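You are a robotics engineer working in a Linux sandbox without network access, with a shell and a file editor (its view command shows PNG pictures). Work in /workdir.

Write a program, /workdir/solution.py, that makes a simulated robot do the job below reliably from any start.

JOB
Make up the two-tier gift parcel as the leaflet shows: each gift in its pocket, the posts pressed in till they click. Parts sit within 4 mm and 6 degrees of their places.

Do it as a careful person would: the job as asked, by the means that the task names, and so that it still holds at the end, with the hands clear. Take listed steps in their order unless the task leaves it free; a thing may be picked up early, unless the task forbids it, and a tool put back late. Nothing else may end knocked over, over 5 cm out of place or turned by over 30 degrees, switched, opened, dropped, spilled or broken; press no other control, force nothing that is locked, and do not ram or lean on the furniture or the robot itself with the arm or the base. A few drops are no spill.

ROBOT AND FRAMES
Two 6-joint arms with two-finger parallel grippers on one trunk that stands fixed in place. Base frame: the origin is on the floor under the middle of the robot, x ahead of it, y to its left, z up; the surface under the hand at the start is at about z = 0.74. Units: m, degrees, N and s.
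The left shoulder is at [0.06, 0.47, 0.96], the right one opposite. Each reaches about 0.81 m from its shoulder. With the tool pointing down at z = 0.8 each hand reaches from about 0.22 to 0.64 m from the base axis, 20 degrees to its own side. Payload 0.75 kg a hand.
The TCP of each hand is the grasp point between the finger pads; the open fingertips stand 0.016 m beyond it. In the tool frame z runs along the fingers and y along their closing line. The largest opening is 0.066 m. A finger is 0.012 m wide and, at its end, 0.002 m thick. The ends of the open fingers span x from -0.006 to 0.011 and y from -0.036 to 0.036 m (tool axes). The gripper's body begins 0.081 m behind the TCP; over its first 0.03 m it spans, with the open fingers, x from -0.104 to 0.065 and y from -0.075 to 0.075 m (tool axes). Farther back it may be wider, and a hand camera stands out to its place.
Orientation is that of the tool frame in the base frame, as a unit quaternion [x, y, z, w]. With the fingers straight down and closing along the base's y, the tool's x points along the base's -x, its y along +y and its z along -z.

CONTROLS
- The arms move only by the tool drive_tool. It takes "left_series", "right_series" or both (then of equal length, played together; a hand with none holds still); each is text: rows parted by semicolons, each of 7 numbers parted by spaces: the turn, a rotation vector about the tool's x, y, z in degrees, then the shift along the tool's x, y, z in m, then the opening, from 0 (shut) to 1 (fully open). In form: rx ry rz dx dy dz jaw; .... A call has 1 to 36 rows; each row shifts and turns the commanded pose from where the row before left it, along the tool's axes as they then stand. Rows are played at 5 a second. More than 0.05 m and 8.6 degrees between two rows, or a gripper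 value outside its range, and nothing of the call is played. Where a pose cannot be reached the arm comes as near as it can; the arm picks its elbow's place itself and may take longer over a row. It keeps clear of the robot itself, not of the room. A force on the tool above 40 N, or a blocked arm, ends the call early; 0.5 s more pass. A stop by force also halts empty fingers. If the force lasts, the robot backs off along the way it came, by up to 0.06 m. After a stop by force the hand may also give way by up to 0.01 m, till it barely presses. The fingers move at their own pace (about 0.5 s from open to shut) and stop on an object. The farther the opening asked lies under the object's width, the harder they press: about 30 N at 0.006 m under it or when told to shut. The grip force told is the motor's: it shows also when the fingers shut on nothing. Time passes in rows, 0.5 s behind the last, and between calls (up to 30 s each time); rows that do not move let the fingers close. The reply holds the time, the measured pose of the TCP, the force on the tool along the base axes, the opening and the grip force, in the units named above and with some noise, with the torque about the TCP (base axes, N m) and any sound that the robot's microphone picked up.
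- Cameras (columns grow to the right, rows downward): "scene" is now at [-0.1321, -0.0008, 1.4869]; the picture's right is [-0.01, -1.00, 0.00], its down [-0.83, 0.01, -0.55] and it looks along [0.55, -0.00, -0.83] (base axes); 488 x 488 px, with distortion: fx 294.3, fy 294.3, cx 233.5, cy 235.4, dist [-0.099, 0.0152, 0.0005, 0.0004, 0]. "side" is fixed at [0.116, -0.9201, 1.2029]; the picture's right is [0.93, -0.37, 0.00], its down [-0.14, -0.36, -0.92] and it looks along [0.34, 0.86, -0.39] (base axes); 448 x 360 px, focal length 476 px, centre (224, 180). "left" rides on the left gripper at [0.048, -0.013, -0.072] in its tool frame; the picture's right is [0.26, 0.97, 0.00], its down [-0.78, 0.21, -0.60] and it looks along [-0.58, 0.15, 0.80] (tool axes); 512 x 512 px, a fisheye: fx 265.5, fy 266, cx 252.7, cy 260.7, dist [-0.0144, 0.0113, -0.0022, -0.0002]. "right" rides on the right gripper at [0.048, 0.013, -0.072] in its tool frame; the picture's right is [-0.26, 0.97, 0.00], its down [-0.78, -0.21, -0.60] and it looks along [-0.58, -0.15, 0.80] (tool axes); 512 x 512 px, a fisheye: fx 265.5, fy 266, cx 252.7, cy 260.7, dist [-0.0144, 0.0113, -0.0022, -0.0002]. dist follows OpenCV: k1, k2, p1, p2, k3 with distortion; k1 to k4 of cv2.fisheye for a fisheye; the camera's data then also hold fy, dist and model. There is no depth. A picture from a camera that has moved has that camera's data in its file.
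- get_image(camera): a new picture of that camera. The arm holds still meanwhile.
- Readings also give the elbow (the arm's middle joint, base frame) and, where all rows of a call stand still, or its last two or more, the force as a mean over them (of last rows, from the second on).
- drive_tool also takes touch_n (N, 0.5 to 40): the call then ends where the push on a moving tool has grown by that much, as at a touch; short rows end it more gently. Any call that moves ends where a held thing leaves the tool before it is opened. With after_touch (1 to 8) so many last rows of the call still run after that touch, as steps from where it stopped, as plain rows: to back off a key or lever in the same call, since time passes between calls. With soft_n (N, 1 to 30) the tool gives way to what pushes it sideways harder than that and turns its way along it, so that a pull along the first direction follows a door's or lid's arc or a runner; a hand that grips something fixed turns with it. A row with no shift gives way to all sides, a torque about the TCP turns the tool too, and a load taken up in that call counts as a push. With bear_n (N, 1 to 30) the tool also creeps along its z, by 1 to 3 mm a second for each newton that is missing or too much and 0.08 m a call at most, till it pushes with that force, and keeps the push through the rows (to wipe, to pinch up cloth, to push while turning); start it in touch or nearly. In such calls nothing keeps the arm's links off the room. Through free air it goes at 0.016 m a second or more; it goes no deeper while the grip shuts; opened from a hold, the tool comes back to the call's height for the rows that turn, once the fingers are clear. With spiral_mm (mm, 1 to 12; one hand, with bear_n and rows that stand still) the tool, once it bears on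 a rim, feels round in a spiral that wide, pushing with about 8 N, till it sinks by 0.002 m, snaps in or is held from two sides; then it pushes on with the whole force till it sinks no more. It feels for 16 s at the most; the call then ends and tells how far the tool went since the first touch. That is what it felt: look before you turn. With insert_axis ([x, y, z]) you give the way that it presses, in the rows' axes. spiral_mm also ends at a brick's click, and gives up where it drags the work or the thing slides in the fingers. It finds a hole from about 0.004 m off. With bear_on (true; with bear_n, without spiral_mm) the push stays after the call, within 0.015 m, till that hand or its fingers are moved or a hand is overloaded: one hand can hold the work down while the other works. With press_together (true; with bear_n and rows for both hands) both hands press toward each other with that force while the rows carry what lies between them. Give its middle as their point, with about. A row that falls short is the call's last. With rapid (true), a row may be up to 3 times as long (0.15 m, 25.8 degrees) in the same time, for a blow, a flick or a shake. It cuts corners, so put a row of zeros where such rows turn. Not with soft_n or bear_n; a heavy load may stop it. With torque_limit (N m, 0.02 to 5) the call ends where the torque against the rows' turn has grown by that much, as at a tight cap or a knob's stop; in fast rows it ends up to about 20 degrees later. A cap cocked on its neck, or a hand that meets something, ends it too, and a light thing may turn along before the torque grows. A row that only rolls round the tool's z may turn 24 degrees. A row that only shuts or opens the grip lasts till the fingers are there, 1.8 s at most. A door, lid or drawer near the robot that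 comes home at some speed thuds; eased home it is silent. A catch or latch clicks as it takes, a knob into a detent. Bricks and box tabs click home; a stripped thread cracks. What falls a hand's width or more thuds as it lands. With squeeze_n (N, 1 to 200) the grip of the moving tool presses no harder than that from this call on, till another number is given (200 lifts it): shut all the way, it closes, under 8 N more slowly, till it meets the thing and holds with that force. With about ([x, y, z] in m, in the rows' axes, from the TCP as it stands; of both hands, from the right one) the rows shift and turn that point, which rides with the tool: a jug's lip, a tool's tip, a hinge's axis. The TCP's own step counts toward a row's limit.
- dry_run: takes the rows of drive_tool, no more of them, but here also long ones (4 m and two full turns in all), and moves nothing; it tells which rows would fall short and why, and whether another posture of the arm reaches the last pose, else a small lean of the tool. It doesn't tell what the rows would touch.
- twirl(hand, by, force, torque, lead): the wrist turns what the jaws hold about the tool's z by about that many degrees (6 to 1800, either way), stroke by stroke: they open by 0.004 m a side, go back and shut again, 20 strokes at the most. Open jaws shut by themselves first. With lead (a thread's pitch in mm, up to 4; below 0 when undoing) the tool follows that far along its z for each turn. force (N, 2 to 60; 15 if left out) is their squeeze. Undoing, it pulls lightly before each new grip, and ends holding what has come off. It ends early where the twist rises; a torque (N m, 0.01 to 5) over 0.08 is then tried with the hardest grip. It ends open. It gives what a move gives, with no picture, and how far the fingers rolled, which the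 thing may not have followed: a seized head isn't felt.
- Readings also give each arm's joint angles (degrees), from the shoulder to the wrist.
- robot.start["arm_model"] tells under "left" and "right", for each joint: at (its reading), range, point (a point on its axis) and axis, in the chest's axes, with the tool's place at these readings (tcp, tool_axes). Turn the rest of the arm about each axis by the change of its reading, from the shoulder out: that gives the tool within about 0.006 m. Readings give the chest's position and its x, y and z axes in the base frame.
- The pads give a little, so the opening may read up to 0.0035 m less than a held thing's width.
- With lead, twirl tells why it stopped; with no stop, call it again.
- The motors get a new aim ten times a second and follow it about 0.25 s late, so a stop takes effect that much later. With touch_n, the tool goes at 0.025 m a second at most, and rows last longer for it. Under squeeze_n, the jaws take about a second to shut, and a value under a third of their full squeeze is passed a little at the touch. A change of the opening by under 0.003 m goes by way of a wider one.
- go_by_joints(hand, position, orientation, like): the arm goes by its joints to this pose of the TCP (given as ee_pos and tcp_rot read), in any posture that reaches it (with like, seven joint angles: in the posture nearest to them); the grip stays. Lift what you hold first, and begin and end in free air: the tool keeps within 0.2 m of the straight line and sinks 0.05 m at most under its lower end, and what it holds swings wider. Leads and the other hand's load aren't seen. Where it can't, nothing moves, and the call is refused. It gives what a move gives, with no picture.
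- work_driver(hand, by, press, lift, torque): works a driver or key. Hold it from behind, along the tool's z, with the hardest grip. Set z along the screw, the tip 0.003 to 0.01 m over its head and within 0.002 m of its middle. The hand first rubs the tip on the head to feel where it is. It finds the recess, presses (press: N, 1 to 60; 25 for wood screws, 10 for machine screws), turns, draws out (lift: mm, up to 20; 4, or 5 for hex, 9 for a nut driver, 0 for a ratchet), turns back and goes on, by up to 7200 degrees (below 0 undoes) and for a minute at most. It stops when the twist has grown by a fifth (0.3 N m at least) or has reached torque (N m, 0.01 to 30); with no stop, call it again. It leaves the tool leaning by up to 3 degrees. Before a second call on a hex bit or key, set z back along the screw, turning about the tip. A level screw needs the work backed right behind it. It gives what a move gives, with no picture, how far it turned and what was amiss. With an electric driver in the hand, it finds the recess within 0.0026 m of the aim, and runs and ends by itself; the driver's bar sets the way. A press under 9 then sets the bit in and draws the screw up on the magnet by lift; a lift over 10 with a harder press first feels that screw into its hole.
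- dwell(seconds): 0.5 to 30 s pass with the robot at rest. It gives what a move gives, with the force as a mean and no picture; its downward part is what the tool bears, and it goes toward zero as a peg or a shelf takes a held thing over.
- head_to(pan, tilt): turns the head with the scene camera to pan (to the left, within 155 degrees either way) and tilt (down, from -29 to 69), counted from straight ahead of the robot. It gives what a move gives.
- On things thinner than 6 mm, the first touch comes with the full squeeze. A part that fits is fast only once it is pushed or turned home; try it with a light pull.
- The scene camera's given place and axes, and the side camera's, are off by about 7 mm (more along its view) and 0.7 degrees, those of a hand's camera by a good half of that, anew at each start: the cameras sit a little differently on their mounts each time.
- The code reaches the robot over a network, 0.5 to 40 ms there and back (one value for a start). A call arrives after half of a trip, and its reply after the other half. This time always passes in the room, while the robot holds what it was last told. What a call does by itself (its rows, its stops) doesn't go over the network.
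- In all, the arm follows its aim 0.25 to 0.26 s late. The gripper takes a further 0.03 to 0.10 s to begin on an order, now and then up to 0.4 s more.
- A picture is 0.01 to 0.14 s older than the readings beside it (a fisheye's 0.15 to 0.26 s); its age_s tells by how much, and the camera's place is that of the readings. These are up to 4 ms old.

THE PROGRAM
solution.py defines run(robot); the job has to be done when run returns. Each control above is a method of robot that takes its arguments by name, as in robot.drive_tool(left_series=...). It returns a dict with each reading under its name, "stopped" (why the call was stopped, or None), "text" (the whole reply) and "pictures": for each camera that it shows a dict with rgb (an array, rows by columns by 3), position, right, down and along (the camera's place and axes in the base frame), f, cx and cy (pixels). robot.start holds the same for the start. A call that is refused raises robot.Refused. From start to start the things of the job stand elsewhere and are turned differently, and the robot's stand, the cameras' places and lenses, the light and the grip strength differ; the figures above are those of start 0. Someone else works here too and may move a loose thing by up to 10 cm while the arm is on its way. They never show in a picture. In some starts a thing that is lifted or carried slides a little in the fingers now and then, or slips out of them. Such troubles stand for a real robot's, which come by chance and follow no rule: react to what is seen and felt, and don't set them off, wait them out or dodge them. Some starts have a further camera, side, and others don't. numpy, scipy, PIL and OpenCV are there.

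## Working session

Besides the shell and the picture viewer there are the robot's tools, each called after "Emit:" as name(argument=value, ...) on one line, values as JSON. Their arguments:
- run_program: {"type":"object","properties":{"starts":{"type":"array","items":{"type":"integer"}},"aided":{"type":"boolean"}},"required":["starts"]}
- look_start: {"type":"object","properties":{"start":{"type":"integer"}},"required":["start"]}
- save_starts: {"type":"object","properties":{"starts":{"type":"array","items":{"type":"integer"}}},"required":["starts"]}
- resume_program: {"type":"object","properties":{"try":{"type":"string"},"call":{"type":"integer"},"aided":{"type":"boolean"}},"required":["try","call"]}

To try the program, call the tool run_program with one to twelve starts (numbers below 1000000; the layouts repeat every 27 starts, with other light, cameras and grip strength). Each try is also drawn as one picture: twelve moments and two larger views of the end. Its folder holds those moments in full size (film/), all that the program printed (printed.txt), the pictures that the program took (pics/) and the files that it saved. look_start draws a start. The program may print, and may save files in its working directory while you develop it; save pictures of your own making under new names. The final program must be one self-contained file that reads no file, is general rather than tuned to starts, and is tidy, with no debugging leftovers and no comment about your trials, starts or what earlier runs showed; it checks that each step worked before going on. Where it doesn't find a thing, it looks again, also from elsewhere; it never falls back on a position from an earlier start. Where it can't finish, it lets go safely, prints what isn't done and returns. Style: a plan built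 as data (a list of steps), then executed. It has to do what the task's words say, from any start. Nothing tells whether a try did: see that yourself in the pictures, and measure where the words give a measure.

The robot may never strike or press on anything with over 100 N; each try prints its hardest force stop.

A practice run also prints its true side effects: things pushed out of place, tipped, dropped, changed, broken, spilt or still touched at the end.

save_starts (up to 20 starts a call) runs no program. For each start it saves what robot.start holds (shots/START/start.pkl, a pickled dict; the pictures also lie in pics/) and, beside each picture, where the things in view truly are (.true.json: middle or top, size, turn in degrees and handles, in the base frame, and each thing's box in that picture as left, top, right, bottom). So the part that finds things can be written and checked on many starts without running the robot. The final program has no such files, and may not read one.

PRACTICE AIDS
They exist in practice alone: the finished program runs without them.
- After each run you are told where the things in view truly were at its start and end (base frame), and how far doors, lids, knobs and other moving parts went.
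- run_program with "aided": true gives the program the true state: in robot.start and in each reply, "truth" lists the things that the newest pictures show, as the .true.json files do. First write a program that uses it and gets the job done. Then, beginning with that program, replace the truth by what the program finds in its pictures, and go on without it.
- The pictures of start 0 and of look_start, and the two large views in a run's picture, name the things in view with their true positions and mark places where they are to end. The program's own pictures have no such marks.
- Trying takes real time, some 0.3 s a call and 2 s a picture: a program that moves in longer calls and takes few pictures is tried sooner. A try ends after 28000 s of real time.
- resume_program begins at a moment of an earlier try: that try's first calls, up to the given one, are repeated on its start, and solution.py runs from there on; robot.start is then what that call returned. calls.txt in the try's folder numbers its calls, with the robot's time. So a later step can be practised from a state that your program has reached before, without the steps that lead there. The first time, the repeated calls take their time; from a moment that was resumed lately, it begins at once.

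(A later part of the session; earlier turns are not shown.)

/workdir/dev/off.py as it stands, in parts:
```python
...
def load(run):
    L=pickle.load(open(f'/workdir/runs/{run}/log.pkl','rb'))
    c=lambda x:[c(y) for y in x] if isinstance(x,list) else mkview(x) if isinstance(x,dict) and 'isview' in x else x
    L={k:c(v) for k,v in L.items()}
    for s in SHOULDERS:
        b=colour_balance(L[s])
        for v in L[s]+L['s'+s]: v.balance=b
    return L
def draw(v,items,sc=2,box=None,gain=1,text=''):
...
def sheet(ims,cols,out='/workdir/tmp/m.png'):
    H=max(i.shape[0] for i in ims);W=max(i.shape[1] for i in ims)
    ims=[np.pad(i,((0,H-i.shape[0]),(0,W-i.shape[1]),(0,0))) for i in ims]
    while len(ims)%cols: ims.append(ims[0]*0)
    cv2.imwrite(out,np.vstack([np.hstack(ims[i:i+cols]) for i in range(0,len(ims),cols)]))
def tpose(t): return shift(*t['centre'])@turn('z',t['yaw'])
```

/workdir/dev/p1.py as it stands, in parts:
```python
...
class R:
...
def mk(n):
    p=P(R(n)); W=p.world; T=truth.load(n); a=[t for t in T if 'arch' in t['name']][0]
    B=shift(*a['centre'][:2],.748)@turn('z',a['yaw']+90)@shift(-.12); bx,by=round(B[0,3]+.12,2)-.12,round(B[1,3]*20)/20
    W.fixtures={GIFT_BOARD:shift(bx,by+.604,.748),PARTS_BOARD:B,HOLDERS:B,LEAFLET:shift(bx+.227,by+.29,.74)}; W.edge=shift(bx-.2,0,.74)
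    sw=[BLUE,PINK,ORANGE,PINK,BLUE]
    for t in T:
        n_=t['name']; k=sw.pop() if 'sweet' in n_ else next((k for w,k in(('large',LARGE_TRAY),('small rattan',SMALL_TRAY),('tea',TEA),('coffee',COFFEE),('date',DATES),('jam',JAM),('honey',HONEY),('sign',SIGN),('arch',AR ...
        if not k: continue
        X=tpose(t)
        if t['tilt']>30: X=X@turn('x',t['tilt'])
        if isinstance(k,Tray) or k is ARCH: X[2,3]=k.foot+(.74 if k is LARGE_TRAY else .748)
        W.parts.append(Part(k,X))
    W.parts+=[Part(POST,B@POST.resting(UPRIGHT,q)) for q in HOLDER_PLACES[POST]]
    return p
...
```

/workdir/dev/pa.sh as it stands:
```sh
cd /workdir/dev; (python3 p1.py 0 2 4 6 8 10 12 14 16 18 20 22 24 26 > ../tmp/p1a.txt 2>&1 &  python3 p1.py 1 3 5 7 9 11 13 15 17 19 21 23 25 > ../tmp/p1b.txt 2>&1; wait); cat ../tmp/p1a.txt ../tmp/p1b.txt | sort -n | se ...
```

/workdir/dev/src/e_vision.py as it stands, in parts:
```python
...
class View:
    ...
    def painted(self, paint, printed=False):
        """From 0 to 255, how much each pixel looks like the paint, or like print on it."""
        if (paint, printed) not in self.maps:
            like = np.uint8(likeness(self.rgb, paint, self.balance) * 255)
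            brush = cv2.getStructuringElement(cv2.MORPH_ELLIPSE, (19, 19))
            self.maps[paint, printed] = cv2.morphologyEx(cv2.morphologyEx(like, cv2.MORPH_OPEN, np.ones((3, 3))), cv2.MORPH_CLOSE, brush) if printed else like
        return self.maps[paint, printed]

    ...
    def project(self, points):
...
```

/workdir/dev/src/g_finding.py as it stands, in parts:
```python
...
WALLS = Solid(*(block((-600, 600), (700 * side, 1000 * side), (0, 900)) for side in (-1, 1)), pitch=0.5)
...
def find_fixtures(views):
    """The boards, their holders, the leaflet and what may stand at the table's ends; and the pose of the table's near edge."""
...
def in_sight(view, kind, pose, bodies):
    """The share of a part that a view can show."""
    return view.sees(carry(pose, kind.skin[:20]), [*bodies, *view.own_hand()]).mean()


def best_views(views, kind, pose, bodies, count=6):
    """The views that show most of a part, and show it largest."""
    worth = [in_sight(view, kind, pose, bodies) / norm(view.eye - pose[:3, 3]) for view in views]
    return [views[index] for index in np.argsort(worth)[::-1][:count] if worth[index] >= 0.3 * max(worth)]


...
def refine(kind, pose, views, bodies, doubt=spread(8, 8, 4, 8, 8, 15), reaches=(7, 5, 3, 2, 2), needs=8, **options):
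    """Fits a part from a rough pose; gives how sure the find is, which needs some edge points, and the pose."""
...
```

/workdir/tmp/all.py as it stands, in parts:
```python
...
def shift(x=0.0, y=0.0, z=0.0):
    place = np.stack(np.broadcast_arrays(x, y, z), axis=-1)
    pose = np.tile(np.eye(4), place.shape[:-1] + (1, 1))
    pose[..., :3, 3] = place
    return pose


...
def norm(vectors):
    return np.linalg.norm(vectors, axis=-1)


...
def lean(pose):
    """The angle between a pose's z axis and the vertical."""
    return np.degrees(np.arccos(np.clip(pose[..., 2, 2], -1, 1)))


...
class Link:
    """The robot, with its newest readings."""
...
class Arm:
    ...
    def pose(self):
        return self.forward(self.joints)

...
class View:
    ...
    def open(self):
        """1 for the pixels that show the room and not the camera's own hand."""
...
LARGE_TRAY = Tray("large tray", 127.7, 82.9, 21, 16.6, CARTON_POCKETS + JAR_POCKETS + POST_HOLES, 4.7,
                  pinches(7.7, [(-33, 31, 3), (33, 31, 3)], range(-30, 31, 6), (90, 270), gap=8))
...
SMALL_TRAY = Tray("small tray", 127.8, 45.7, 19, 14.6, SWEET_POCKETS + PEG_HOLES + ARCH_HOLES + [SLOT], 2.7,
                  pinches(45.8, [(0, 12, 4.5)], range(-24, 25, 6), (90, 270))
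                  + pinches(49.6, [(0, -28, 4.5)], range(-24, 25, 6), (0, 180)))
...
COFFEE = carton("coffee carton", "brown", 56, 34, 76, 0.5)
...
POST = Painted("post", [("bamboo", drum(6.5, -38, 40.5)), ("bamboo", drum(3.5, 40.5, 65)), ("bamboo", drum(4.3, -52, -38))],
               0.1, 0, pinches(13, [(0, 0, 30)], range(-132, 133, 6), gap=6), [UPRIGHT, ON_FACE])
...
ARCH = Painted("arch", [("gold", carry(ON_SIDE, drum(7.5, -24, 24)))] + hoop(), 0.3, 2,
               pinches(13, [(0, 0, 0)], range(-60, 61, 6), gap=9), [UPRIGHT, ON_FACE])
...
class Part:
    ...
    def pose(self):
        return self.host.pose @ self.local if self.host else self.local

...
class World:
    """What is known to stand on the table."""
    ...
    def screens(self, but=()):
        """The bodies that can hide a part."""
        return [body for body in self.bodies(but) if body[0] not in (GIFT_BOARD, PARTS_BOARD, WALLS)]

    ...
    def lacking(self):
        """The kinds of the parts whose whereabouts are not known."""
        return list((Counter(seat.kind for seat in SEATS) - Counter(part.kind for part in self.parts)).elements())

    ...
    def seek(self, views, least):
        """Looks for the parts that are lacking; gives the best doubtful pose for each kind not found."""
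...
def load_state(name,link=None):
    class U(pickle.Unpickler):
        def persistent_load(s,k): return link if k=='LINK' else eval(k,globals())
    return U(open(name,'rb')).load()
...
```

```bash
cd /workdir/dev; python3 - <<'E'
s=open('p1.py').read()
s=s.replace("LEAFLET:shift(bx+.227,by+.29,.74)}","LEAFLET:shift(bx+.227,by+.29,.74),WALLS:shift(bx,by+.302,.74)}")
open('p1.py','w').write(s)
E
time sh pa.sh
```

```text
0 22s site(415 9 180 c5.3 b0 r t0) -dat:L8.6[54,54] ora:L7.0[42,48] blu:L6.0[24,66]
1 31s site(380 -68 -90 c17.6 b2 r t6) -tea:L3.3[0,0] site(380 -68 -90 c16.4 b1 r t6) -blu:L3.3[0,0] site(380 -68 -90 c15.2 b0 r t6) dat:L5.6[54,54] blu:L7.1[48,48] pin:L5.0[36,36] ora:L5.7[42,42]
2 28s site(380 -68 -90 c15.5 b1 r t0) -tea:L3.3[0,0] site(380 -68 -90 c14.3 b0 r t0) dat:L4.7[42,42] hon:L5.0[36,36] hon:L6.1[42,48] blu:L8.7[0,0] blu:R5.5[48,48] pin:L4.8[42,42] blu:L5.1[44,6]
3 19s site(380 43 90 c5.9 b1 l t0) -pin:L3.3[0,0] site(380 43 90 c4.7 b0 l t0) blu:L5.1[42,42]
4 23s site(330 -48 -90 c5.9 b1 r t0) -pin:L3.3[6,6] site(330 -48 -90 c4.7 b0 r t0) -ora:L3.3[0,0] cof:L7.5[18,18] pin:L6.0[42,48]
5 21s site(390 3 -90 c8.3 b2 l t24) -hon:L3.3[0,0] site(390 3 -90 c7.1 b1 l t24) -blu:L3.3[0,0] site(390 3 -90 c5.9 b0 l t24) pin:L5.4[42,42]
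6 35s site(350 -18 -90 c10.4 b4 r t0) -dat:L3.3[6,6] site(350 -18 -90 c9.2 b3 r t0) -blu:L3.3[0,0] site(350 -18 -90 c8.0 b2 r t0) -blu:L4.3[30,30] site(350 -18 -90 c6.8 b1 r t0) -pin:L3.3[0,0] site(350 -18 -90 c5.6 b0 r t0)
7 11s site(425 2 180 c6.6 b0 r t6) tea:L4.8[36,36] blu:L4.8[42,42] pin:L5.0[42,42]
8 20s site(370 -70 -90 c11.5 b1 r t0) -pin:L3.4[12,12] site(370 -70 -90 c10.3 b0 r t0) dat:L5.6[42,42] jam:L5.9[42,42] blu:L6.9[48,48] blu:L13.0[42,42]
9 36s site(380 -75 -90 c18.7 b2 r t0) -cof:L3.5[0,0] site(380 -75 -90 c17.5 b1 r t0) -pin:L3.3[0,0] site(380 -75 -90 c16.3 b0 r t0) dat:L5.0[48,48] tea:L4.6[36,36] hon:R6.6[48,48] blu:L8.4[18,18] blu:R4.8[36,36] pin:L4.9[42,42] blu:L9.6[12,12] blu:L5.6[42,48]
10 9s site(330 2 -90 c4.1 b0 l t6) pin:R4.6[30,30]
11 25s site(380 -8 -90 c7.3 b1 l t6) -hon:L3.3[0,0] site(380 -8 -90 c6.1 b0 l t6) dat:L17.4[24,24]b -ora:L3.4[12,12] dat:L11.1[24,24] dat:L6.2[30,60]
12 24s site(430 62 90 c18.2 b3 l t12) -tea:L3.3[0,0] site(430 62 90 c17.0 b2 l t12) -jam:L3.3[0,0] site(430 62 90 c15.8 b1 l t12) -pin:L3.3[0,0] site(430 62 90 c14.6 b0 l t12) jam:L5.4[24,24] pos:R5.8[54,54] pos:R6.0[42,42] sig:R4.9[24,24] arc:R6.2[48,48]
13 14s site(425 26 180 c5.6 b0 r t6) cof:L11.8[24,66] blu:L4.7[36,36] blu:L5.6[30,60]
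14 26s site(370 1 -90 c7.2 b2 l t18) -dat:L3.3[0,0] site(370 1 -90 c6.0 b1 l t18) -hon:L3.3[0,0] site(370 1 -90 c4.8 b0 l t18) tea:L7.8[30,30]
15 33s site(380 -70 -90 c16.4 b2 r t0) -dat:L3.3[6,6] site(380 -70 -90 c15.2 b1 r t0) -blu:L3.3[0,0] site(380 -70 -90 c14.0 b0 r t0) dat:L7.0[0,0] blu:L7.5[48,48] pin:L4.9[42,42] pin:L5.5[42,42]
16 13s site(375 22 180 c4.2 b0 r t0) -hon:R4.4[36,36] blu:L5.7[30,60]
17 19s site(380 2 -90 c7.6 b1 l t0) -pin:L3.3[0,0] site(380 2 -90 c6.4 b0 l t0) hon:L6.9[42,42]
18 17s site(330 -18 -90 c4.3 b0 r t0) pin:L11.9[20,20] pin:L6.0[48,42]
19 33s site(380 -8 -90 c8.8 b3 l t24) -cof:L3.3[0,0] site(380 -8 -90 c7.6 b2 l t24) -pin:L3.3[0,0] site(380 -8 -90 c6.4 b1 l t24) -pin:L3.5[18,18] site(380 -8 -90 c5.2 b0 l t24) hon:L6.4[42,42]
20 20s site(330 -68 -90 c6.9 b1 r t0) -jam:L3.3[0,0] site(330 -68 -90 c5.7 b0 r t0) cof:L12.5[48,48] tea:L5.1[48,48] blu:L4.8[42,42]
21 31s site(380 -8 -90 c8.6 b3 l t18) -jam:L3.3[0,0] site(380 -8 -90 c7.4 b2 l t18) -blu:L3.4[12,12] site(380 -8 -90 c6.2 b1 l t18) -pin:L3.3[0,0] site(380 -8 -90 c5.0 b0 l t18)
22 33s site(330 32 -90 c5.6 b1 l t0) -jam:L3.3[0,0] site(330 32 -90 c4.4 b0 l t0) tea:L14.8[36,54]b -hon:L3.3[0,0] tea:L9.2[30,60]
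23 32s site(380 -18 -90 c7.6 b1 r t30) -cof:L4.6[0,0] site(380 -18 -90 c6.4 b0 r t30) cof:L10.2[24,66] jam:L6.5[42,42] pin:L8.4[54,54]
24 31s site(380 -68 -90 c15.5 b2 r t0) -cof:L5.6[48,48] site(380 -68 -90 c14.3 b1 r t0) -blu:L3.3[0,0] site(380 -68 -90 c13.1 b0 r t0) blu:L7.2[48,48] pin:L4.8[42,42]
25 26s site(330 -68 -90 c7.6 b1 r t0) -blu:L3.3[0,0] site(330 -68 -90 c6.4 b0 r t0) blu:L4.7[42,42] pin:L12.5[30,30] pin:L5.9[42,48]
26 41s site(330 -78 -90 c8.5 b2 r t0) -cof:L3.3[6,6] site(330 -78 -90 c7.3 b1 r t0) -pin:L3.3[0,0] site(330 -78 -90 c6.1 b0 r t0) dat:L4.6[36,36] tea:L9.2[36,54] blu:L5.3[42,42] ora:L7.1[42,48]
real	5m45.187s
user	10m14.881s
sys	0m32.180s
```

```bash
cd /workdir; grep -h -E "^ +press|LANDED post" runs/03[3-6]_*/out.txt | cut -c1-110 | awk '{print}' | head -70; cat dev/q.py; cat dev/dbg.py
```

```text
  LANDED post short 1.3 [-0.4 -0.9  1.2 -1.   0.6 -0.4]
  LANDED post short 1.9 [ 0.6  1.   1.9 -0.3  0.1  0.6]
  LANDED post short 1.7 [-0.  -0.7  1.7  0.2 -0.1 -0.3]
  LANDED post short 1.2 [ 1.   0.9  1.2 -0.4  0.3  0.5]
  LANDED post short 1.0 [ 0.5  0.1  1.   0.2 -0.2  0.1]
  LANDED post short 1.4 [ 2.4 -0.3  1.4 -0.1 -0.5  0.6]
  press [ 2.1 -0.4  0.6 -0.2 -0.4  0.5] 8.2 1
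  LANDED post short -0.6 [ 0.   0.3 -0.6  0.  -0.3  0.4]
  LANDED post short 1.4 [ 0.6 -0.3  1.4 -0.4  0.1 -0. ]
  LANDED post short 0.7 [ 0.3  0.1  0.7 -0.6  0.5  1. ]
  LANDED post short 0.0 [ 0.1  0.1  0.   0.2 -0.3  0.1]
  LANDED post short 1.1 [-0.3 -0.1  1.1 -0.6  0.3  0.6]
  LANDED post short 1.1 [ 0.2 -0.7  1.1 -0.5  0.2 -0.1]
  LANDED post short 0.5 [-0.4 -0.5  0.5 -0.2  0.2  0.4]
  LANDED post short -0.2 [-0.8  0.3 -0.2 -0.2  0.2 -0.1]
  LANDED post short 1.7 [-0.1 -0.   1.7 -0.5 -0.1  0.7]
  LANDED post short 2.1 [ 0.6 -0.   2.1 -0.7  0.1 -0.3]
  LANDED post short 1.0 [-0.4  0.5  0.9 -0.3  0.8  0.7]
  LANDED post short -0.2 [ 0.   0.7 -0.2 -0.3  0.4 -0. ]
  LANDED post short 0.4 [-0.4  0.2  0.4 -0.4  0.6  0. ]
  LANDED post short 0.3 [ 0.2 -0.8  0.3 -0.6  0.3  0.5]
  LANDED post short 1.8 [ 1.2  1.4  1.7  0.7 -0.5  0.4]
  LANDED post short -1.0 [-0.4  0.6 -1.  -0.3  0.2 -1.1]
  LANDED post short 1.0 [-0.1 -0.5  1.   0.1  0.2  0.6]
  LANDED post short 12.8 [-0.2 -0.7 12.8  0.3 -0.2  0.3]
  LANDED post short 12.9 [-1.  -0.3 12.9 -0.6  0.6  0.2]
  LANDED post short 0.6 [-1.7 -1.2  0.6 -0.7  0.5  0.4]
  LANDED post short 0.8 [ 1.2  0.4  0.8  0.2 -0.1 -0. ]
  LANDED post short 1.6 [ 0.3 -0.   1.6 -0.5 -0.  -0.5]
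  LANDED post short 0.5 [ 0.6  0.6  0.5 -0.2 -0.   0.3]
  LANDED post short 0.3 [-0.1 -0.2  0.3  0.2  0.   0.1]
# compact digest of runs
import sys,glob,re
for r in sys.argv[1:]:
  for d in sorted(glob.glob('/workdir/runs/%s*'%r)):
    L=open(d+'/out.txt').read().splitlines(); o=['##',d.split('/')[-1]]; pk=0; cp=''
    for i,l in enumerate(L):
        s=re.sub(r'\s+',' ',l).replace('[ ','[').strip(); w=s.split(); sh='#'+L[i+1].split()[1] if i+1<len(L) and L[i+1].startswith('     shot') else ''
        if not w: continue
        m=re.search(r' (-?\d\.\d\d) \[(.*?)\]',s); sure=float(m[1]) if m else 1; e=[abs(float(x)) for x in m[2].split()] if m else [0]
        if w[0]=='==': cp=w[2]; last=s
        elif w[0] in('FILL','ASIDE','SITE'): o.append('|%s%s%s:%s[%s]'%(cp,{'F':'','A':'-','S':'SITE'}[w[0][0]],w[1][:3],'L' if ' left ' in s else 'R',','.join(re.findall(r'tilt (\d+)',s))))
        elif w[0]=='peck': pk+=1
        elif w[0]=='LANDED': o.append('p'*pk+re.search(r'short (\S+)',s)[1]); pk=0
        elif w[0]=='heard:': o.append('*' if w[1]=='snap' else s)
        elif w[0]=='press': o.append('+')
        elif w[0] in('refit','sits','in'):
            if ('loose' in s and max(e)>3) or (sure<.2 and 'tray 1' not in s): o.append('\n   <%s %s>'%(s.replace(' unsettled','').replace(' carton',''),sh))
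        elif w[0]=='at':
            if max(abs(float(x)) for x in re.search(r'\[(.*?)\]',s)[1].split())>3.3 or float(w[-1])>6: o.append('<%s>'%s)
        elif w[0]=='find':
            if w[-1]=='+' and (sure<.4 or int(w[-2])>3): o.append('(%s %.2f l%s)'%(w[1],sure,w[-2]))
        elif w[0]=='calibrated': o.append(' '.join(w[1:4]))
        elif w[0] not in('land','shot','closed','lifted','carried','set'): o.append('\n  !! '+s[:170]+'\n')
    print(*o,last[3:])

SHOTS=[0]; CALLS=[0]; PACKER=[None]
def shot(view,text,*items):
    SHOTS[0]+=1; os.makedirs('shots',exist_ok=True); W=PACKER[0].world
    save_state((view,text,items,W.screens()),'shots/%03d.pkl'%SHOTS[0]); print('     shot',SHOTS[0])
def keep(name,obj): save_state(obj,'%s_%d.pkl'%(name,CALLS[0]))
def checkpoint(p,tag):
    os.makedirs('cp',exist_ok=True); save_state(p,'cp/%d.pkl'%CALLS[0]); open('cp/index','a').write('%d %r %r\n'%(CALLS[0],p.link.reply['t'],tuple(p.link.reply['left_ee_pos'])))
    print('== CP',CALLS[0],tag,'t',p.link.reply['t'],'cpu %.0f'%time.process_time(),time.strftime('%T'))
class Counting:
    def __init__(s,r): s.r=r; s.start=r.start; s.Refused=r.Refused
    def __getattr__(s,n):
        def f(**k):
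            CALLS[0]+=1; o=getattr(s.r,n)(**k)
            for l in o['text'].splitlines():
                if l.startswith('heard'): print('     ',l)
            if n=='get_image': open('cp_t','a').write('%d %r\n'%(CALLS[0],o.get('t')))
            return o
        return f
def run(robot):
    import glob,traceback
    quiet(); robot=Counting(robot); plan=PLAN
    if robot.start['t']>0:
        st=os.getcwd().split('_start')[-1]; tr,n=RESUME[int(st)]; CALLS[0]=n
        p=load_state('/workdir/runs/%s_start%s/cp/%d.pkl'%(tr,st,n),Link(robot)); once=[1]; plan=[(PLAN[0][0],lambda p:once.pop() if once else p.survey()),*PLAN[1:]]
    else: p=Packer(robot)
    PACKER[0]=p; q=Packer(type('R',(),dict(start=pickle.load(open('/workdir/shots/0/start.pkl','rb'))))); p.__dict__={**q.__dict__,**p.__dict__}; p.world.__dict__={**q.world.__dict__,**p.world.__dict__}
    for a,b in zip(p.arms,q.arms): a.__dict__={**b.__dict__,**a.__dict__}
    for a in p.arms: a.aim_known=False; robot.start['t']>0 and a.anchor()
    try: execute(p,plan[:STOP-len(PLAN) or None])
    except Exception: traceback.print_exc(file=sys.stdout)
    checkpoint(p,'end')
MISHAPS_PER_STEP=4
```

```bash
cd /workdir/dev; cat w4.py; cat off.py; ls ../runs | tr '\n' ' '; ls ../runs/*/survey_*.pkl | tr '\n' ' '; cat ../tmp/truth.py; grep -n "find " ../runs/036_start92/out.txt | head -20; df -h /workdir | tail -1
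```

```text
from off import *
ALL=[TEA,COFFEE,DATES,JAM,JAM,HONEY,HONEY,BLUE,BLUE,PINK,PINK,ORANGE]+[POST]*4+[SIGN,ARCH]
import off as O
for r in sys.argv[1:] or sorted(glob.glob('/workdir/runs/c??')):
    r=r[-3:]; L=load(r); V=L['left']+L['sleft']+L['right']+L['sright']; t0=time.time()
    W=World(); W.parts=[Part(k,T) for k,T in zip((LARGE_TRAY,SMALL_TRAY),L['trays'])]; W.fixtures,W.edge=find_fixtures(V)
    R=[]; O.trace=lambda *a:R.append(a)
    K=list(ALL); W.seek(K,V,.45); k1=[k.name for k in K]
    if K: W.seek(K,V,.3)
    o=[]
    for p in W.parts[2:]:
        t=min(L['truth'],key=lambda t:norm(p.pose[:2,3]-t['centre'][:2])); e=(p.pose[:3,3]-t['centre'])*1e3
        if p.kind not in(POST,ARCH) and (norm(e)>3.5 or abs(lean(p.pose)-t['tilt'])>4): o.append('%s/%s %s t%.0f/%d'%(p.kind.name,t['name'],e.round(),lean(p.pose),t['tilt']))
    print(r,'%.0fs'%(time.time()-t0),'miss',k1,[k.name for k in K],o)
    print('   low',[(a[1][:6],a[2]) for a in R if a[-1]=='+'][-6:],'rej',[(a[1][:6],a[2]) for a in R if a[-1]!='+' and min(norm(a[3]/1e3-p.pose[:3,3]) for p in W.parts)>.02][:5])
    save_state(W,f'/workdir/runs/{r}/world.pkl')
    for t in L['truth']:
        d=min(norm(p.pose[:2,3]-t['centre'][:2]) for p in W.parts)
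        if d>.007 and ('carton' in t['name'] or 'jar' in t['name'] or 'sign' in t['name']):
            k=COFFEE if 'coffee' in t['name'] else SIGN if 'sign' in t['name'] else BLUE
            ims=[]
            for v in best_views(V,k,tpose(t),W.screens(),3):
                u=np.clip(v.project(tpose(t)[:3,3]),60,450).astype(int); box=(u[0]-60,u[1]-60,u[0]+60,u[1]+60)
                w=copy.copy(v); w.rgb=np.dstack([v.painted(k.paints[0],True)]+[v.painted(k.paints[0])]*2)
                ims+=[draw(v,[(p.kind,p.pose) for p in W.parts[2:]],1.6,box,1.2,r),draw(w,[],1.6,box)]
            sheet(ims,6,f'/workdir/tmp/f_{r}_{t["centre"][0]}.png')
import sys,pickle,time,glob,os
os.environ['OMP_NUM_THREADS']=os.environ['OPENBLAS_NUM_THREADS']='1'
_src=''.join(open(f).read() for f in sorted(glob.glob('/workdir/dev/src/*.py')))+open('/workdir/dev/h.py').read()
open('/workdir/tmp/all.py','w').write(_src); exec(compile(_src,'/workdir/tmp/all.py','exec'))
np.set_printoptions(precision=2,suppress=True,linewidth=220)
def mkview(d):
    v=View.__new__(View); v.__dict__.update(d); v.maps={}; return v
def load(run):
    L=pickle.load(open(f'/workdir/runs/{run}/log.pkl','rb'))
    c=lambda x:[c(y) for y in x] if isinstance(x,list) else mkview(x) if isinstance(x,dict) and 'isview' in x else x
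    L={k:c(v) for k,v in L.items()}
    for s in SHOULDERS:
        b=colour_balance(L[s])
        for v in L[s]+L['s'+s]: v.balance=b
    return L
def draw(v,items,sc=2,box=None,gain=1,text=''):
    im=cv2.resize(np.clip(v.rgb[...,::-1]*float(gain),0,255).astype(np.uint8),None,fx=sc,fy=sc,interpolation=cv2.INTER_CUBIC)
    for it in items:
        sh,T=it[:2]; col=it[2] if len(it)>2 else (255,0,255)
        P=sh if isinstance(sh,np.ndarray) else sh.outline(carry(inverse(T),v.eye))[0]
        for u in v.project(carry(T,P)):
            cv2.circle(im,tuple(int(x) for x in np.round(((u+.5)*sc-.5)*16)),14 if sc>1.2 else 8,col,-1,cv2.LINE_AA,4)
    if box is not None: im=im[int(box[1]*sc):int(box[3]*sc),int(box[0]*sc):int(box[2]*sc)].copy()
    cv2.putText(im,text,(3,14),0,.5,(0,0,0),3); cv2.putText(im,text,(3,14),0,.5,(255,255,255),1)
    return im
def sheet(ims,cols,out='/workdir/tmp/m.png'):
    H=max(i.shape[0] for i in ims);W=max(i.shape[1] for i in ims)
    ims=[np.pad(i,((0,H-i.shape[0]),(0,W-i.shape[1]),(0,0))) for i in ims]
    while len(ims)%cols: ims.append(ims[0]*0)
    cv2.imwrite(out,np.vstack([np.hstack(ims[i:i+cols]) for i in range(0,len(ims),cols)]))
def tpose(t): return shift(*t['centre'])@turn('z',t['yaw'])
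003_start1 004_start0 005_start10 006_start10 007_start21 007_start4 007_start9 008_start21 009_start21 010_start10 011_start48 012_start48 013_start27 013_start29 013_start39 013_start40 013_start46 013_start50 013_start52 013_start53 014_start10 014_start27 015_start27 016_start27 017_start10 018_start10 019_start10 020_start10 021_start10 022_start10 023_start10 023_start48 024_start48 025_start10 026_start48 027_start48 028_start48 029_start10 030_start10 031_start10 032_start10 033_start10 034_start14 034_start7 035_start54 035_start67 036_start83 036_start90 036_start92 036_start93 037_start83 038_start83 c27 c29 c39 c40 c46 c50 c52 c53 ../runs/029_start10/survey_71.pkl ../runs/034_start14/survey_71.pkl ../runs/034_start7/survey_71.pkl ../runs/034_start7/survey_718.pkl ../runs/034_start7/survey_752.pkl ../runs/034_start7/survey_786.pkl ../runs/034_start7/survey_820.pkl ../runs/034_start7/survey_854.pkl ../runs/034_start7/survey_888.pkl ../runs/035_start54/survey_1003.pkl ../runs/035_start54/survey_1045.pkl ../runs/035_start54/survey_528.pkl ../runs/035_start54/survey_72.pkl ../runs/035_start54/survey_739.pkl ../runs/035_start54/survey_769.pkl ../runs/035_start54/survey_799.pkl ../runs/035_start54/survey_829.pkl ../runs/035_start54/survey_859.pkl ../runs/035_start54/survey_895.pkl ../runs/035_start54/survey_931.pkl ../runs/035_start54/survey_967.pkl ../runs/035_start67/survey_72.pkl ../runs/036_start83/survey_183.pkl ../runs/036_start83/survey_228.pkl ../runs/036_start83/survey_71.pkl ../runs/036_start83/survey_879.pkl ../runs/036_start83/survey_909.pkl ../runs/036_start83/survey_939.pkl ../runs/036_start83/survey_969.pkl ../runs/036_start90/survey_1037.pkl ../runs/036_start90/survey_1067.pkl ../runs/036_start90/survey_109.pkl ../runs/036_start90/survey_72.pkl ../runs/036_start90/survey_743.pkl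 ../runs/036_start90/survey_782.pkl ../runs/036_start90/survey_812.pkl ../runs/036_start92/survey_195.pkl ../runs/036_start92/survey_228.pkl ../runs/036_start92/survey_271.pkl ../runs/036_start92/survey_304.pkl ../runs/036_start92/survey_71.pkl ../runs/036_start93/survey_70.pkl ../runs/036_start93/survey_748.pkl ../runs/036_start93/survey_778.pkl ../runs/036_start93/survey_808.pkl import json,glob
def load(s):
    T={}
    for c in ['scene','left','right','side']:
        for t in json.load(open(f'/workdir/shots/{s}/pics/000_{c}.true.json'))['things']:
            T[(t['name'],tuple(t['centre']))]=t
    return list(T.values())
if __name__=='__main__':
  names=set()
  for s in range(27):
    T=load(s)
    o=[]
    for t in T:
        names.add((t['name'],tuple(t['size'])))
        n=t['name']
        if 'tray' in n or 'arch' in n: o.append(f"{n.split()[0][0].upper()}({t['centre'][0]:.2f},{t['centre'][1]:.2f},{t['centre'][2]:.3f} y{t['yaw']:.0f} t{t['tilt']})")
    g=[t for t in T if 'carton' in t['name'] or 'jar' in t['name']]
    o2=[f"{t['name'].replace('small ','').split()[0]}:{t['tilt']}" for t in g if t['tilt']>1]
    print(s,' '.join(o),len(g),'x %.2f-%.2f y %.2f-%.2f'%(min(t['centre'][0] for t in g),max(t['centre'][0] for t in g),min(t['centre'][1] for t in g),max(t['centre'][1] for t in g)),' '.join(o2))
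  for n in sorted(names): print(n)
1:== CP 0 find the parts t 0.0 cpu 2 21:17:06
9:  find orange sweet carton 0.79 [668.6 494.2 766. ] lean 2 +
10:  find date carton 0.77 [700.4 423.1 755.9] lean 92 +
11:  find pink sweet carton 0.72 [446.3 286.6 773.8] lean 1 +
12:  find tea carton 0.72 [475.4 509.2 776.8] lean 1 +
13:  find sign 0.71 [ 504.7 -394.9  769.6] lean 2 +
14:  find pink sweet carton 0.69 [601.  181.  773.7] lean 1 +
15:  find jam jar 0.64 [696.5 290.7 768. ] lean 1 +
16:  find post 0.59 [ 504.1 -185.5  802.2] lean 0 +
17:  find blue sweet carton 0.58 [379.9 411.4 774. ] lean 1 +
18:  find arch 0.54 [ 599.8 -299.3  843.7] lean 1 +
19:  find post 0.53 [ 503.9 -320.1  800.1] lean 1 +
20:  find honey jar 0.52 [477.5 169.7 775.1] lean 1 +
21:  find honey jar 0.51 [550.4 234.2 775.3] lean 2 +
22:  find post 0.47 [ 504.6 -275.4  800. ] lean 0 +
23:  find post 0.45 [ 505.6 -229.9  800.8] lean 1 +
24:  find jam jar 0.45 [390.4 349.2 775.3] lean 2 +
25:  find coffee carton 0.42 [386.1 522.8 779.4] lean 77 
26:  find blue sweet carton 0.42 [605.1 243.7 774. ] lean 1 
27:  find coffee carton 0.39 [388.8 519.9 782.4] lean 106 
/dev/vda        252G  4.9G   77G   7% /
```

```bash
cd /workdir/dev; cat > w5.py <<'E'
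from p1 import *
import re
def sets():
    for r in sorted(glob.glob('/workdir/runs/c??')): yield r
    for r in sorted(glob.glob('/workdir/runs/0*')):
        if any(int(re.findall(r'\d+',f)[-1])<80 for f in glob.glob(r+'/survey_*.pkl')): yield r
def get(r):
    W=World()
    if '/c' in r:
        L=load(r[-3:]); V=L['left']+L['sleft']+L['right']+L['sright']; trays=L['trays']; T=L['truth']
    else:
        n=int(r.split('start')[-1]); num=lambda f:int(re.findall(r'\d+',f)[-1])
        V=load_state(min(glob.glob(r+'/survey_*.pkl'),key=num)); p=load_state(sorted(glob.glob(r+'/cp/*.pkl'),key=num)[1],Link(R(0)))
        trays=[q.pose for q in p.world.parts[:2]]; T=truth.load(n%27)
    W.parts=[Part(k,X) for k,X in zip((LARGE_TRAY,SMALL_TRAY),trays)]; W.fixtures,W.edge=find_fixtures(V)
    return W,V,T
if __name__=='__main__':
  S=list(sets()); S=S[int(sys.argv[1][1])::2] if sys.argv[1][0]=='h' else [r for r in S if any(r.endswith(a) for a in sys.argv[1:])]
  for r in S:
    t0=time.time(); W,V,T=get(r); Rr=[]; O.trace=lambda *a:Rr.append(a)
    W.seek(V,.45); W.seek(V,.36); k1=[k.name for k in W.lacking()]; W.seek(V,.225); o=[]
    for p in W.parts[2:]:
        t=min(T,key=lambda t:norm(p.pose[:2,3]-t['centre'][:2])); e=(p.pose[:3,3]-t['centre'])*1e3
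        if p.kind not in(POST,ARCH) and (norm(e)>4 or abs(lean(p.pose)-t['tilt'])>4): o.append('%s/%s %s t%.0f/%d'%(p.kind.name[:6],t['name'][:9],e.round(),lean(p.pose),t['tilt']))
        if p.kind in(POST,ARCH) and lean(p.pose)>4: o.append('%s t%.0f'%(p.kind.name,lean(p.pose)))
    print(r[14:],'%.0fs'%(time.time()-t0),'miss',k1,[k.name for k in W.lacking()],o,'low',*[a[1][:4]+a[2] for a in Rr if a[-1]=='+' and float(a[2])<.45],'rej',*[a[1][:4]+a[2] for a in Rr if a[-1]!='+' and min(norm(a[3]/1e3-p.pose[:3,3]) for p in W.parts)>.02][:3],'cof',*[a[2] for a in Rr if a[-1]=='+' and 'cof' in a[1]],flush=True)
E
cat > w6.py <<'E'
from w5 import *
W,V,T=get('/workdir/runs/036_start92')
t=[t for t in T if 'coffee' in t['name']][0]; print(t); X=tpose(t); ims=[]
for v in best_views(V,COFFEE,X,W.screens()):
    u=np.clip(v.project(X[:3,3]),60,450).astype(int); box=(u[0]-60,u[1]-60,u[0]+60,u[1]+60)
    w=copy.copy(v); w.rgb=np.dstack([v.painted('brown',True)]+[v.painted('brown')]*2)
    ims+=[draw(v,[(COFFEE,X)],2,box,1.5),draw(w,[(COFFEE,X)],2,box)]
sheet(ims,6)
print(refine(COFFEE,X,best_views(V,COFFEE,X,W.screens()),W.screens()))
E
python3 w6.py; sed -n 1,75p src/e_vision.py
```

```text
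{'name': 'coffee carton', 'centre': [0.392, 0.518, 0.778], 'size': [0.056, 0.034, 0.076], 'yaw': 1.0, 'tilt': 0, 'foot_top_z': [0.74, 0.816], 'box': [153, 160, 166, 177]}
(np.float32(0.5169125), array([[ 1.  , -0.02, -0.01,  0.39],
       [ 0.02,  1.  , -0.01,  0.52],
       [ 0.01,  0.01,  1.  ,  0.78],
       [ 0.  ,  0.  ,  0.  ,  1.  ]]))

# ---------------------------------------------------------------- pictures

GAMMA = 2.2
ERRING_ALIKE = 12       # so many neighbouring edge points share their error
VIEW_DOUBT = spread(2.5, 2.5, 1.5, 0.4, 0.4, 0.5)


def across(profiles):
    """The change of light over two pixels along profiles sampled every half pixel, in grey levels."""
    light = profiles ** GAMMA
    return (light[:, 4:] - light[:, :-4]) / (GAMMA * (profiles.mean(1, keepdims=True) + 10) ** (GAMMA - 1))


def greenness(rgb):
    red, green, blue = np.moveaxis(rgb, -1, 0)
    return np.clip(((green - red) / (green + 10) - 0.1) / 0.12, 0, 1) * (green > blue)


def sample(image, pixels):
    flat = pixels.reshape(-1, 2).astype(np.float32)
    padded = np.pad(flat, ((0, 1024 - len(flat) % 1024), (0, 0))).reshape(-1, 1024, 2)
    values = cv2.remap(image, padded, None, cv2.INTER_LINEAR).reshape(-1, *image.shape[2:])
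    return values[:len(flat)].reshape(pixels.shape[:-1] + image.shape[2:]).astype(np.float32)


class View:
    """A picture and the place of its camera."""

    def __init__(self, picture, arm=None):
        light = cv2.GaussianBlur(picture["rgb"].astype(np.float32) ** GAMMA, (0, 0), 0.6)
        self.rgb = np.round(light ** (1 / GAMMA)).astype(np.uint8)
        self.focal = np.array([picture["f"], picture.get("fy", picture["f"])])
        self.centre = np.array([picture["cx"], picture["cy"]])
        self.bend = picture.get("dist", np.zeros(4))
        self.fisheye = picture.get("model") == "fisheye"
        self.pose, self.tool, self.balance = camera_pose(picture), None, 1.0
        if arm:
            self.joints, self.width = arm.told_joints(self.pose @ inverse(arm.told_mount)), arm.width
            self.attach(arm)
        self.maps = {}

    def open(self):
        """1 for the pixels that show the room and not the camera's own hand."""
        mask = np.uint8(self.frames(np.dstack(np.indices(self.rgb.shape[:2])[::-1])))
        for solid, pose in self.own_hand()[1:]:
            for index in range(len(solid.pieces)):
                pixels = self.project(carry(pose, solid.points[solid.piece == index]))
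                cv2.fillConvexPoly(mask, cv2.convexHull(np.int32(pixels)), 0)
        return cv2.erode(mask, np.ones((7, 7)))

    def painted(self, paint, printed=False):
        """From 0 to 255, how much each pixel looks like the paint, or like print on it."""
        if (paint, printed) not in self.maps:
            like = np.uint8(likeness(self.rgb, paint, self.balance) * 255)
            brush = cv2.getStructuringElement(cv2.MORPH_ELLIPSE, (19, 19))
            self.maps[paint, printed] = cv2.morphologyEx(cv2.morphologyEx(like, cv2.MORPH_OPEN, np.ones((3, 3))), cv2.MORPH_CLOSE, brush) if printed else like
        return self.maps[paint, printed]

    def attach(self, arm):
        """Places the camera by the arm's calibration."""
        self.tool = arm.forward(self.joints)
        self.pose, self.balance = self.tool @ arm.mount, arm.balance

    def moved(self, change):
        view = copy.copy(self)
        view.tool, view.pose = change @ self.tool, change @ self.pose
        return view

    @property
    def eye(self):
        return self.pose[:3, 3]

    def project(self, points):
```

View /workdir/tmp/m.png

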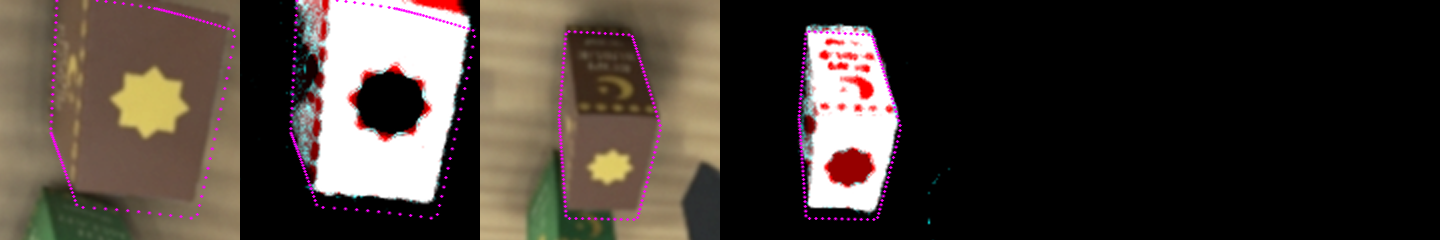

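```bash
cd /workdir/dev; cat > w6.py <<'E'
from w5 import *
W,V,T=get('/workdir/runs/036_start92')
t=[t for t in T if 'coffee' in t['name']][0]; X=tpose(t); S=W.screens()
print([(round(in_sight(v,COFFEE,X,S),2),round(norm(v.eye-X[:3,3]),2)) for v in V if in_sight(v,COFFEE,X,S)>0])
oc,orf,oe=O.climb,O.refine,O.examine
def cl(k,p,v):
    r=oc(k,p,v)
    if norm(p[:2,3]-X[:2,3])<.06: print('  climb',len(v),'%.2f'%r[0],r[1][:3,3]*1e3,'%.0f'%lean(r[1]))
    return r
def rf(k,p,*a,**kw):
    r=orf(k,p,*a,**kw)
    if norm(p[:2,3]-X[:2,3])<.06: print('  refine %.2f'%r[0],r[1][:3,3]*1e3,'%.0f'%lean(r[1]))
    return r
def ex(k,pl,*a):
    if norm(pl[:2]-X[:2,3])<.06: print('place',pl*1e3)
    return oe(k,pl,*a)
O.climb,O.refine,O.examine=cl,rf,ex
W.lacking=lambda:[COFFEE]; W.seek(V,.45)
E
python3 w6.py; sed -n 75,175p src/e_vision.py;  grep -E "find coffee|Could|refit coffee" ../runs/036_start92/out.txt | head -20
```

```text
[(np.float64(1.0), np.float64(1.07)), (np.float64(1.0), np.float64(0.82)), (np.float64(1.0), np.float64(0.88)), (np.float64(0.1), np.float64(0.52)), (np.float64(1.0), np.float64(0.26)), (np.float64(0.85), np.float64(0.18)), (np.float64(0.6), np.float64(0.73))]
place [382. 522. 740.]
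  climb 3 0.62 [391.35 520.42 780.02] 4
  climb 3 0.47 [394.51 542.8  771.05] 76
  climb 3 0.64 [398.33 521.61 771.73] 96
  refine 0.33 [387.65 519.78 776.62] 5
  refine 0.21 [394.97 522.5  774.71] 100
place [418. 528. 740.]
  climb 2 0.87 [388.52 519.52 779.59] 4
  climb 2 0.64 [391.42 535.05 771.84] 69
  climb 2 0.82 [393.77 523.15 775.72] 98
  refine 0.44 [388.11 518.33 775.64] 2
  refine 0.41 [391.93 521.09 777.62] 102
place [346. 516. 740.]
  climb 2 0.66 [358.72 528.67 781.91] 34
  climb 2 0.57 [384.76 534.22 771.56] 108
  climb 2 0.79 [374.33 521.47 784.22] 115
  refine 0.20 [354.17 527.29 781.63] 32
  refine 0.35 [376.98 520.25 784.53] 106
  find coffee carton 0.44 [388.11 518.33 775.64] lean 2 
  find coffee carton 0.35 [376.98 520.25 784.53] lean 106 
  find coffee carton 0.33 [387.65 519.78 776.62] lean 5 
    def project(self, points):
        local = (points - self.eye) @ self.pose[:3, :3]
        aside = np.hypot(local[..., 0], local[..., 1]) + 1e-12
        angle = np.arctan2(aside, local[..., 2])
        radius = np.minimum(angle, 1.6) if self.fisheye else np.tan(np.minimum(angle, 1.0))
        terms = self.bend[3::-1] if self.fisheye else self.bend[1::-1]
        radius = radius * np.polyval([*terms, 1.0], radius ** 2)
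        return local[..., :2] * (radius / aside)[..., None] * self.focal + self.centre

    def frames(self, pixels):
        inside = ((pixels > 3) & (pixels < np.array(self.rgb.shape[1::-1]) - 4)).all(-1)
        return inside & (norm((pixels - self.centre) / self.focal) < 1.04) if self.fisheye else inside

    def own_hand(self):
        """The pieces of the hand that carries the camera, with their poses."""
        return [] if self.tool is None else [(RAIL, self.tool), *fingers_at(self.tool, self.width)]

    def sees(self, points, bodies):
        seen = self.frames(self.project(points))
        seen[seen] = ~hidden(self.eye, points[seen], bodies)
        return seen


@dataclass
class Fit:
    pose: np.ndarray
    information: np.ndarray     # about a twist at the pose's origin, along the axes that the fit was given
    matched: int                # edge points that lie where the pose puts them
    expected: int               # edge points in sight
    views: list                 # as placed by the landmarks

    @property
    def quality(self):
        return self.matched / (self.expected + 10)


def find_edges(view, shape, pose, reach, bodies):
    """Seeks the shape's outline near where the pose puts it: model points, pixels, normals and weights."""
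    points, tangents, outward, kinds = shape.outline(carry(inverse(pose), view.eye))
    seen = view.sees(carry(pose, points), bodies)
    points, tangents, outward, kinds = points[seen], tangents[seen], outward[seen], kinds[seen]
    pixels, along, out = view.project(carry(pose, np.array([points, points + 1e-4 * tangents, points + 1e-4 * outward])))
    normals = unit((along - pixels)[:, ::-1] * [-1, 1])
    normals *= np.sign(((out - pixels) * normals).sum(1))[:, None]
    steps = np.arange(-reach - 3, reach + 3.1, 0.5)
    strength, trust = shape.contrast(view, sample(view.rgb, pixels[:, None] + normals[:, None] * steps[:, None]), kinds)
    before, middle, after, steps = strength[:, 3:-5], strength[:, 4:-4], strength[:, 5:-3], steps[6:-6]
    merit = (middle >= before) * (middle >= after) * (middle > 6) * np.sqrt(abs(middle)) * trust[:, 4:-4]
    best = np.arange(len(points)), (merit * np.exp(-0.3 * (steps / reach) ** 2)).argmax(1)
    curve = np.minimum(before[best] - 2 * middle[best] + after[best], -1e-6)
    away = steps[best[1]] + 0.25 * (before[best] - after[best]) / curve
    weights = np.clip(merit[best] / 4, 0, 1)
    return points, pixels + normals * np.where(weights > 0, away, 0)[:, None], normals, weights


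def linearise(view, shape, pose, frame, reach, bodies):
    """For each edge point in sight: its weight, its miss in pixels, and how a twist in the frame moves it."""
    others = [body for body in bodies if body[0] is not shape or norm((body[1] - pose)[:3, 3]) > 0.025]
    points, found, normals, weights = find_edges(view, shape, pose, reach, others)
    places = carry(pose, points)
    moved = (view.project(places + np.r_[np.zeros((1, 3)), frame[:3, :3].T * 1e-5][:, None]) * normals).sum(-1)
    slope = (moved[1:] - moved[0]).T / 1e-5
    return weights, (found * normals).sum(1) - moved[0], np.c_[slope, np.cross((places - frame[:3, 3]) @ frame[:3, :3], slope)]


def fit(shape, guess, views, doubt, reaches=(7, 4, 2, 2), bodies=(), axes=np.eye(4), landmarks=()):
    """Fits a pose to the edges in the views. The guess is off by about `doubt` along the given axes.

    Further unknowns are by how many pixels light and blur swell the outline and, where there are
    landmarks (shapes at known poses), how far each view is off.
    """
    frame = axes.copy()
    frame[:3, 3] = guess[:3, 3]
    firmness = ERRING_ALIKE / np.r_[doubt, shape.SWELL, np.tile(VIEW_DOUBT, len(views) if landmarks else 0)] ** 2
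    change, pose, drifts = np.zeros(len(firmness)), guess, [np.eye(4)] * len(views)
    for reach in reaches:
        rows = []
        for (index, view), (each, place) in itertools.product(enumerate(views), [(shape, pose), *landmarks]):
            weights, misses, slope = linearise(view, each, drifts[index] @ place, frame, reach, [*bodies, *view.own_hand()])
            slopes = np.zeros((len(slope), len(change)))
            slopes[:, :7] = np.c_[slope, np.ones(len(slope))] * (place is pose)
            if landmarks:
                slopes[:, 7 + 6 * index:13 + 6 * index] = slope
            rows.append((weights, misses, slopes))
        (weights, misses, slopes), step = map(np.concatenate, zip(*rows)), np.zeros(len(change))
        for scale in reach / np.array([1.5, 2, 3, 4, 4, 4]):
            left = misses - slopes @ step
            weighted = slopes.T * weights / (0.25 + 0.25 * (left / scale) ** 2)
            information = weighted @ slopes
            step = np.linalg.solve(information + np.diag(firmness), weighted @ misses - change * firmness)
        change = change + step
        pose = frame @ twist(change[:6]) @ inverse(frame) @ guess
        drifts = [frame @ twist(drift) @ inverse(frame) for drift in change[7:].reshape(-1, 6)] or drifts
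    own = slopes[:, 6] > 0
    fit.note = (int(((weights > 0.25) & (abs(left) < 1.2) & ~own).sum()), int((~own).sum()), *(change[7:].reshape(-1,6)[:,:3]*1e3).round(1))  #D
    return Fit(pose, information[:6, :6], int(((weights > 0.25) & (abs(left) < 1.2) & own).sum()), int(own.sum()),
               [view.moved(inverse(drift)) for view, drift in zip(views, drifts)] if landmarks else views)
  find coffee carton 0.42 [386.1 522.8 779.4] lean 77 
  find coffee carton 0.39 [388.8 519.9 782.4] lean 106 
  find coffee carton 0.32 [387.7 520.2 776.5] lean 6 
  find coffee carton 0.04 [ 607.  -717.   768.3] lean 88 
  find coffee carton 0.41 [391.5 520.7 778.5] lean 103 +
  refit coffee carton 1 0.18 [ 0.9  0.3 -0.3  0.3 -0.2 -0.6]  unsettled
Could not put the cartons in the back row: the coffee carton has moved.
  refit coffee carton 2 0.40 [-0.1  0.   0.4  0.6 -0.1  0.1]  unsettled
  refit coffee carton 1 0.16 [ 0.6  0.2 -0.3 -0.1 -0.2 -0.6]  unsettled
Could not put the cartons in the back row: the coffee carton has moved.
  refit coffee carton 2 0.26 [ 0.8 -4.9  0.3 -0.5 -1.1 -8.7]  unsettled
  refit coffee carton 1 0.42 [ 3.1  2.2 -0.1 -0.4 -6.6  2.8]  unsettled
  refit coffee carton 1 0.15 [ 3.1 -1.5  1.   1.   1.6  2.7]  unsettled
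Could not put the cartons in the back row: the coffee carton did not stay where it was put.
  refit coffee carton 4 0.21 [ 1.5 -1.4 -6.1 19.4 -5.4  4.8] loose unsettled
  refit coffee carton 1 0.15 [ 0.3 -0.5  0.1  0.2  0.4 -0.6]  unsettled
Could not put the cartons in the back row: the coffee carton has moved.
  refit coffee carton 3 0.09 [-0.4 -0.1  0.1  0.2  1.   0.6]  unsettled
  find coffee carton 0.48 [530.4 314.  784.8] lean 0 +
```

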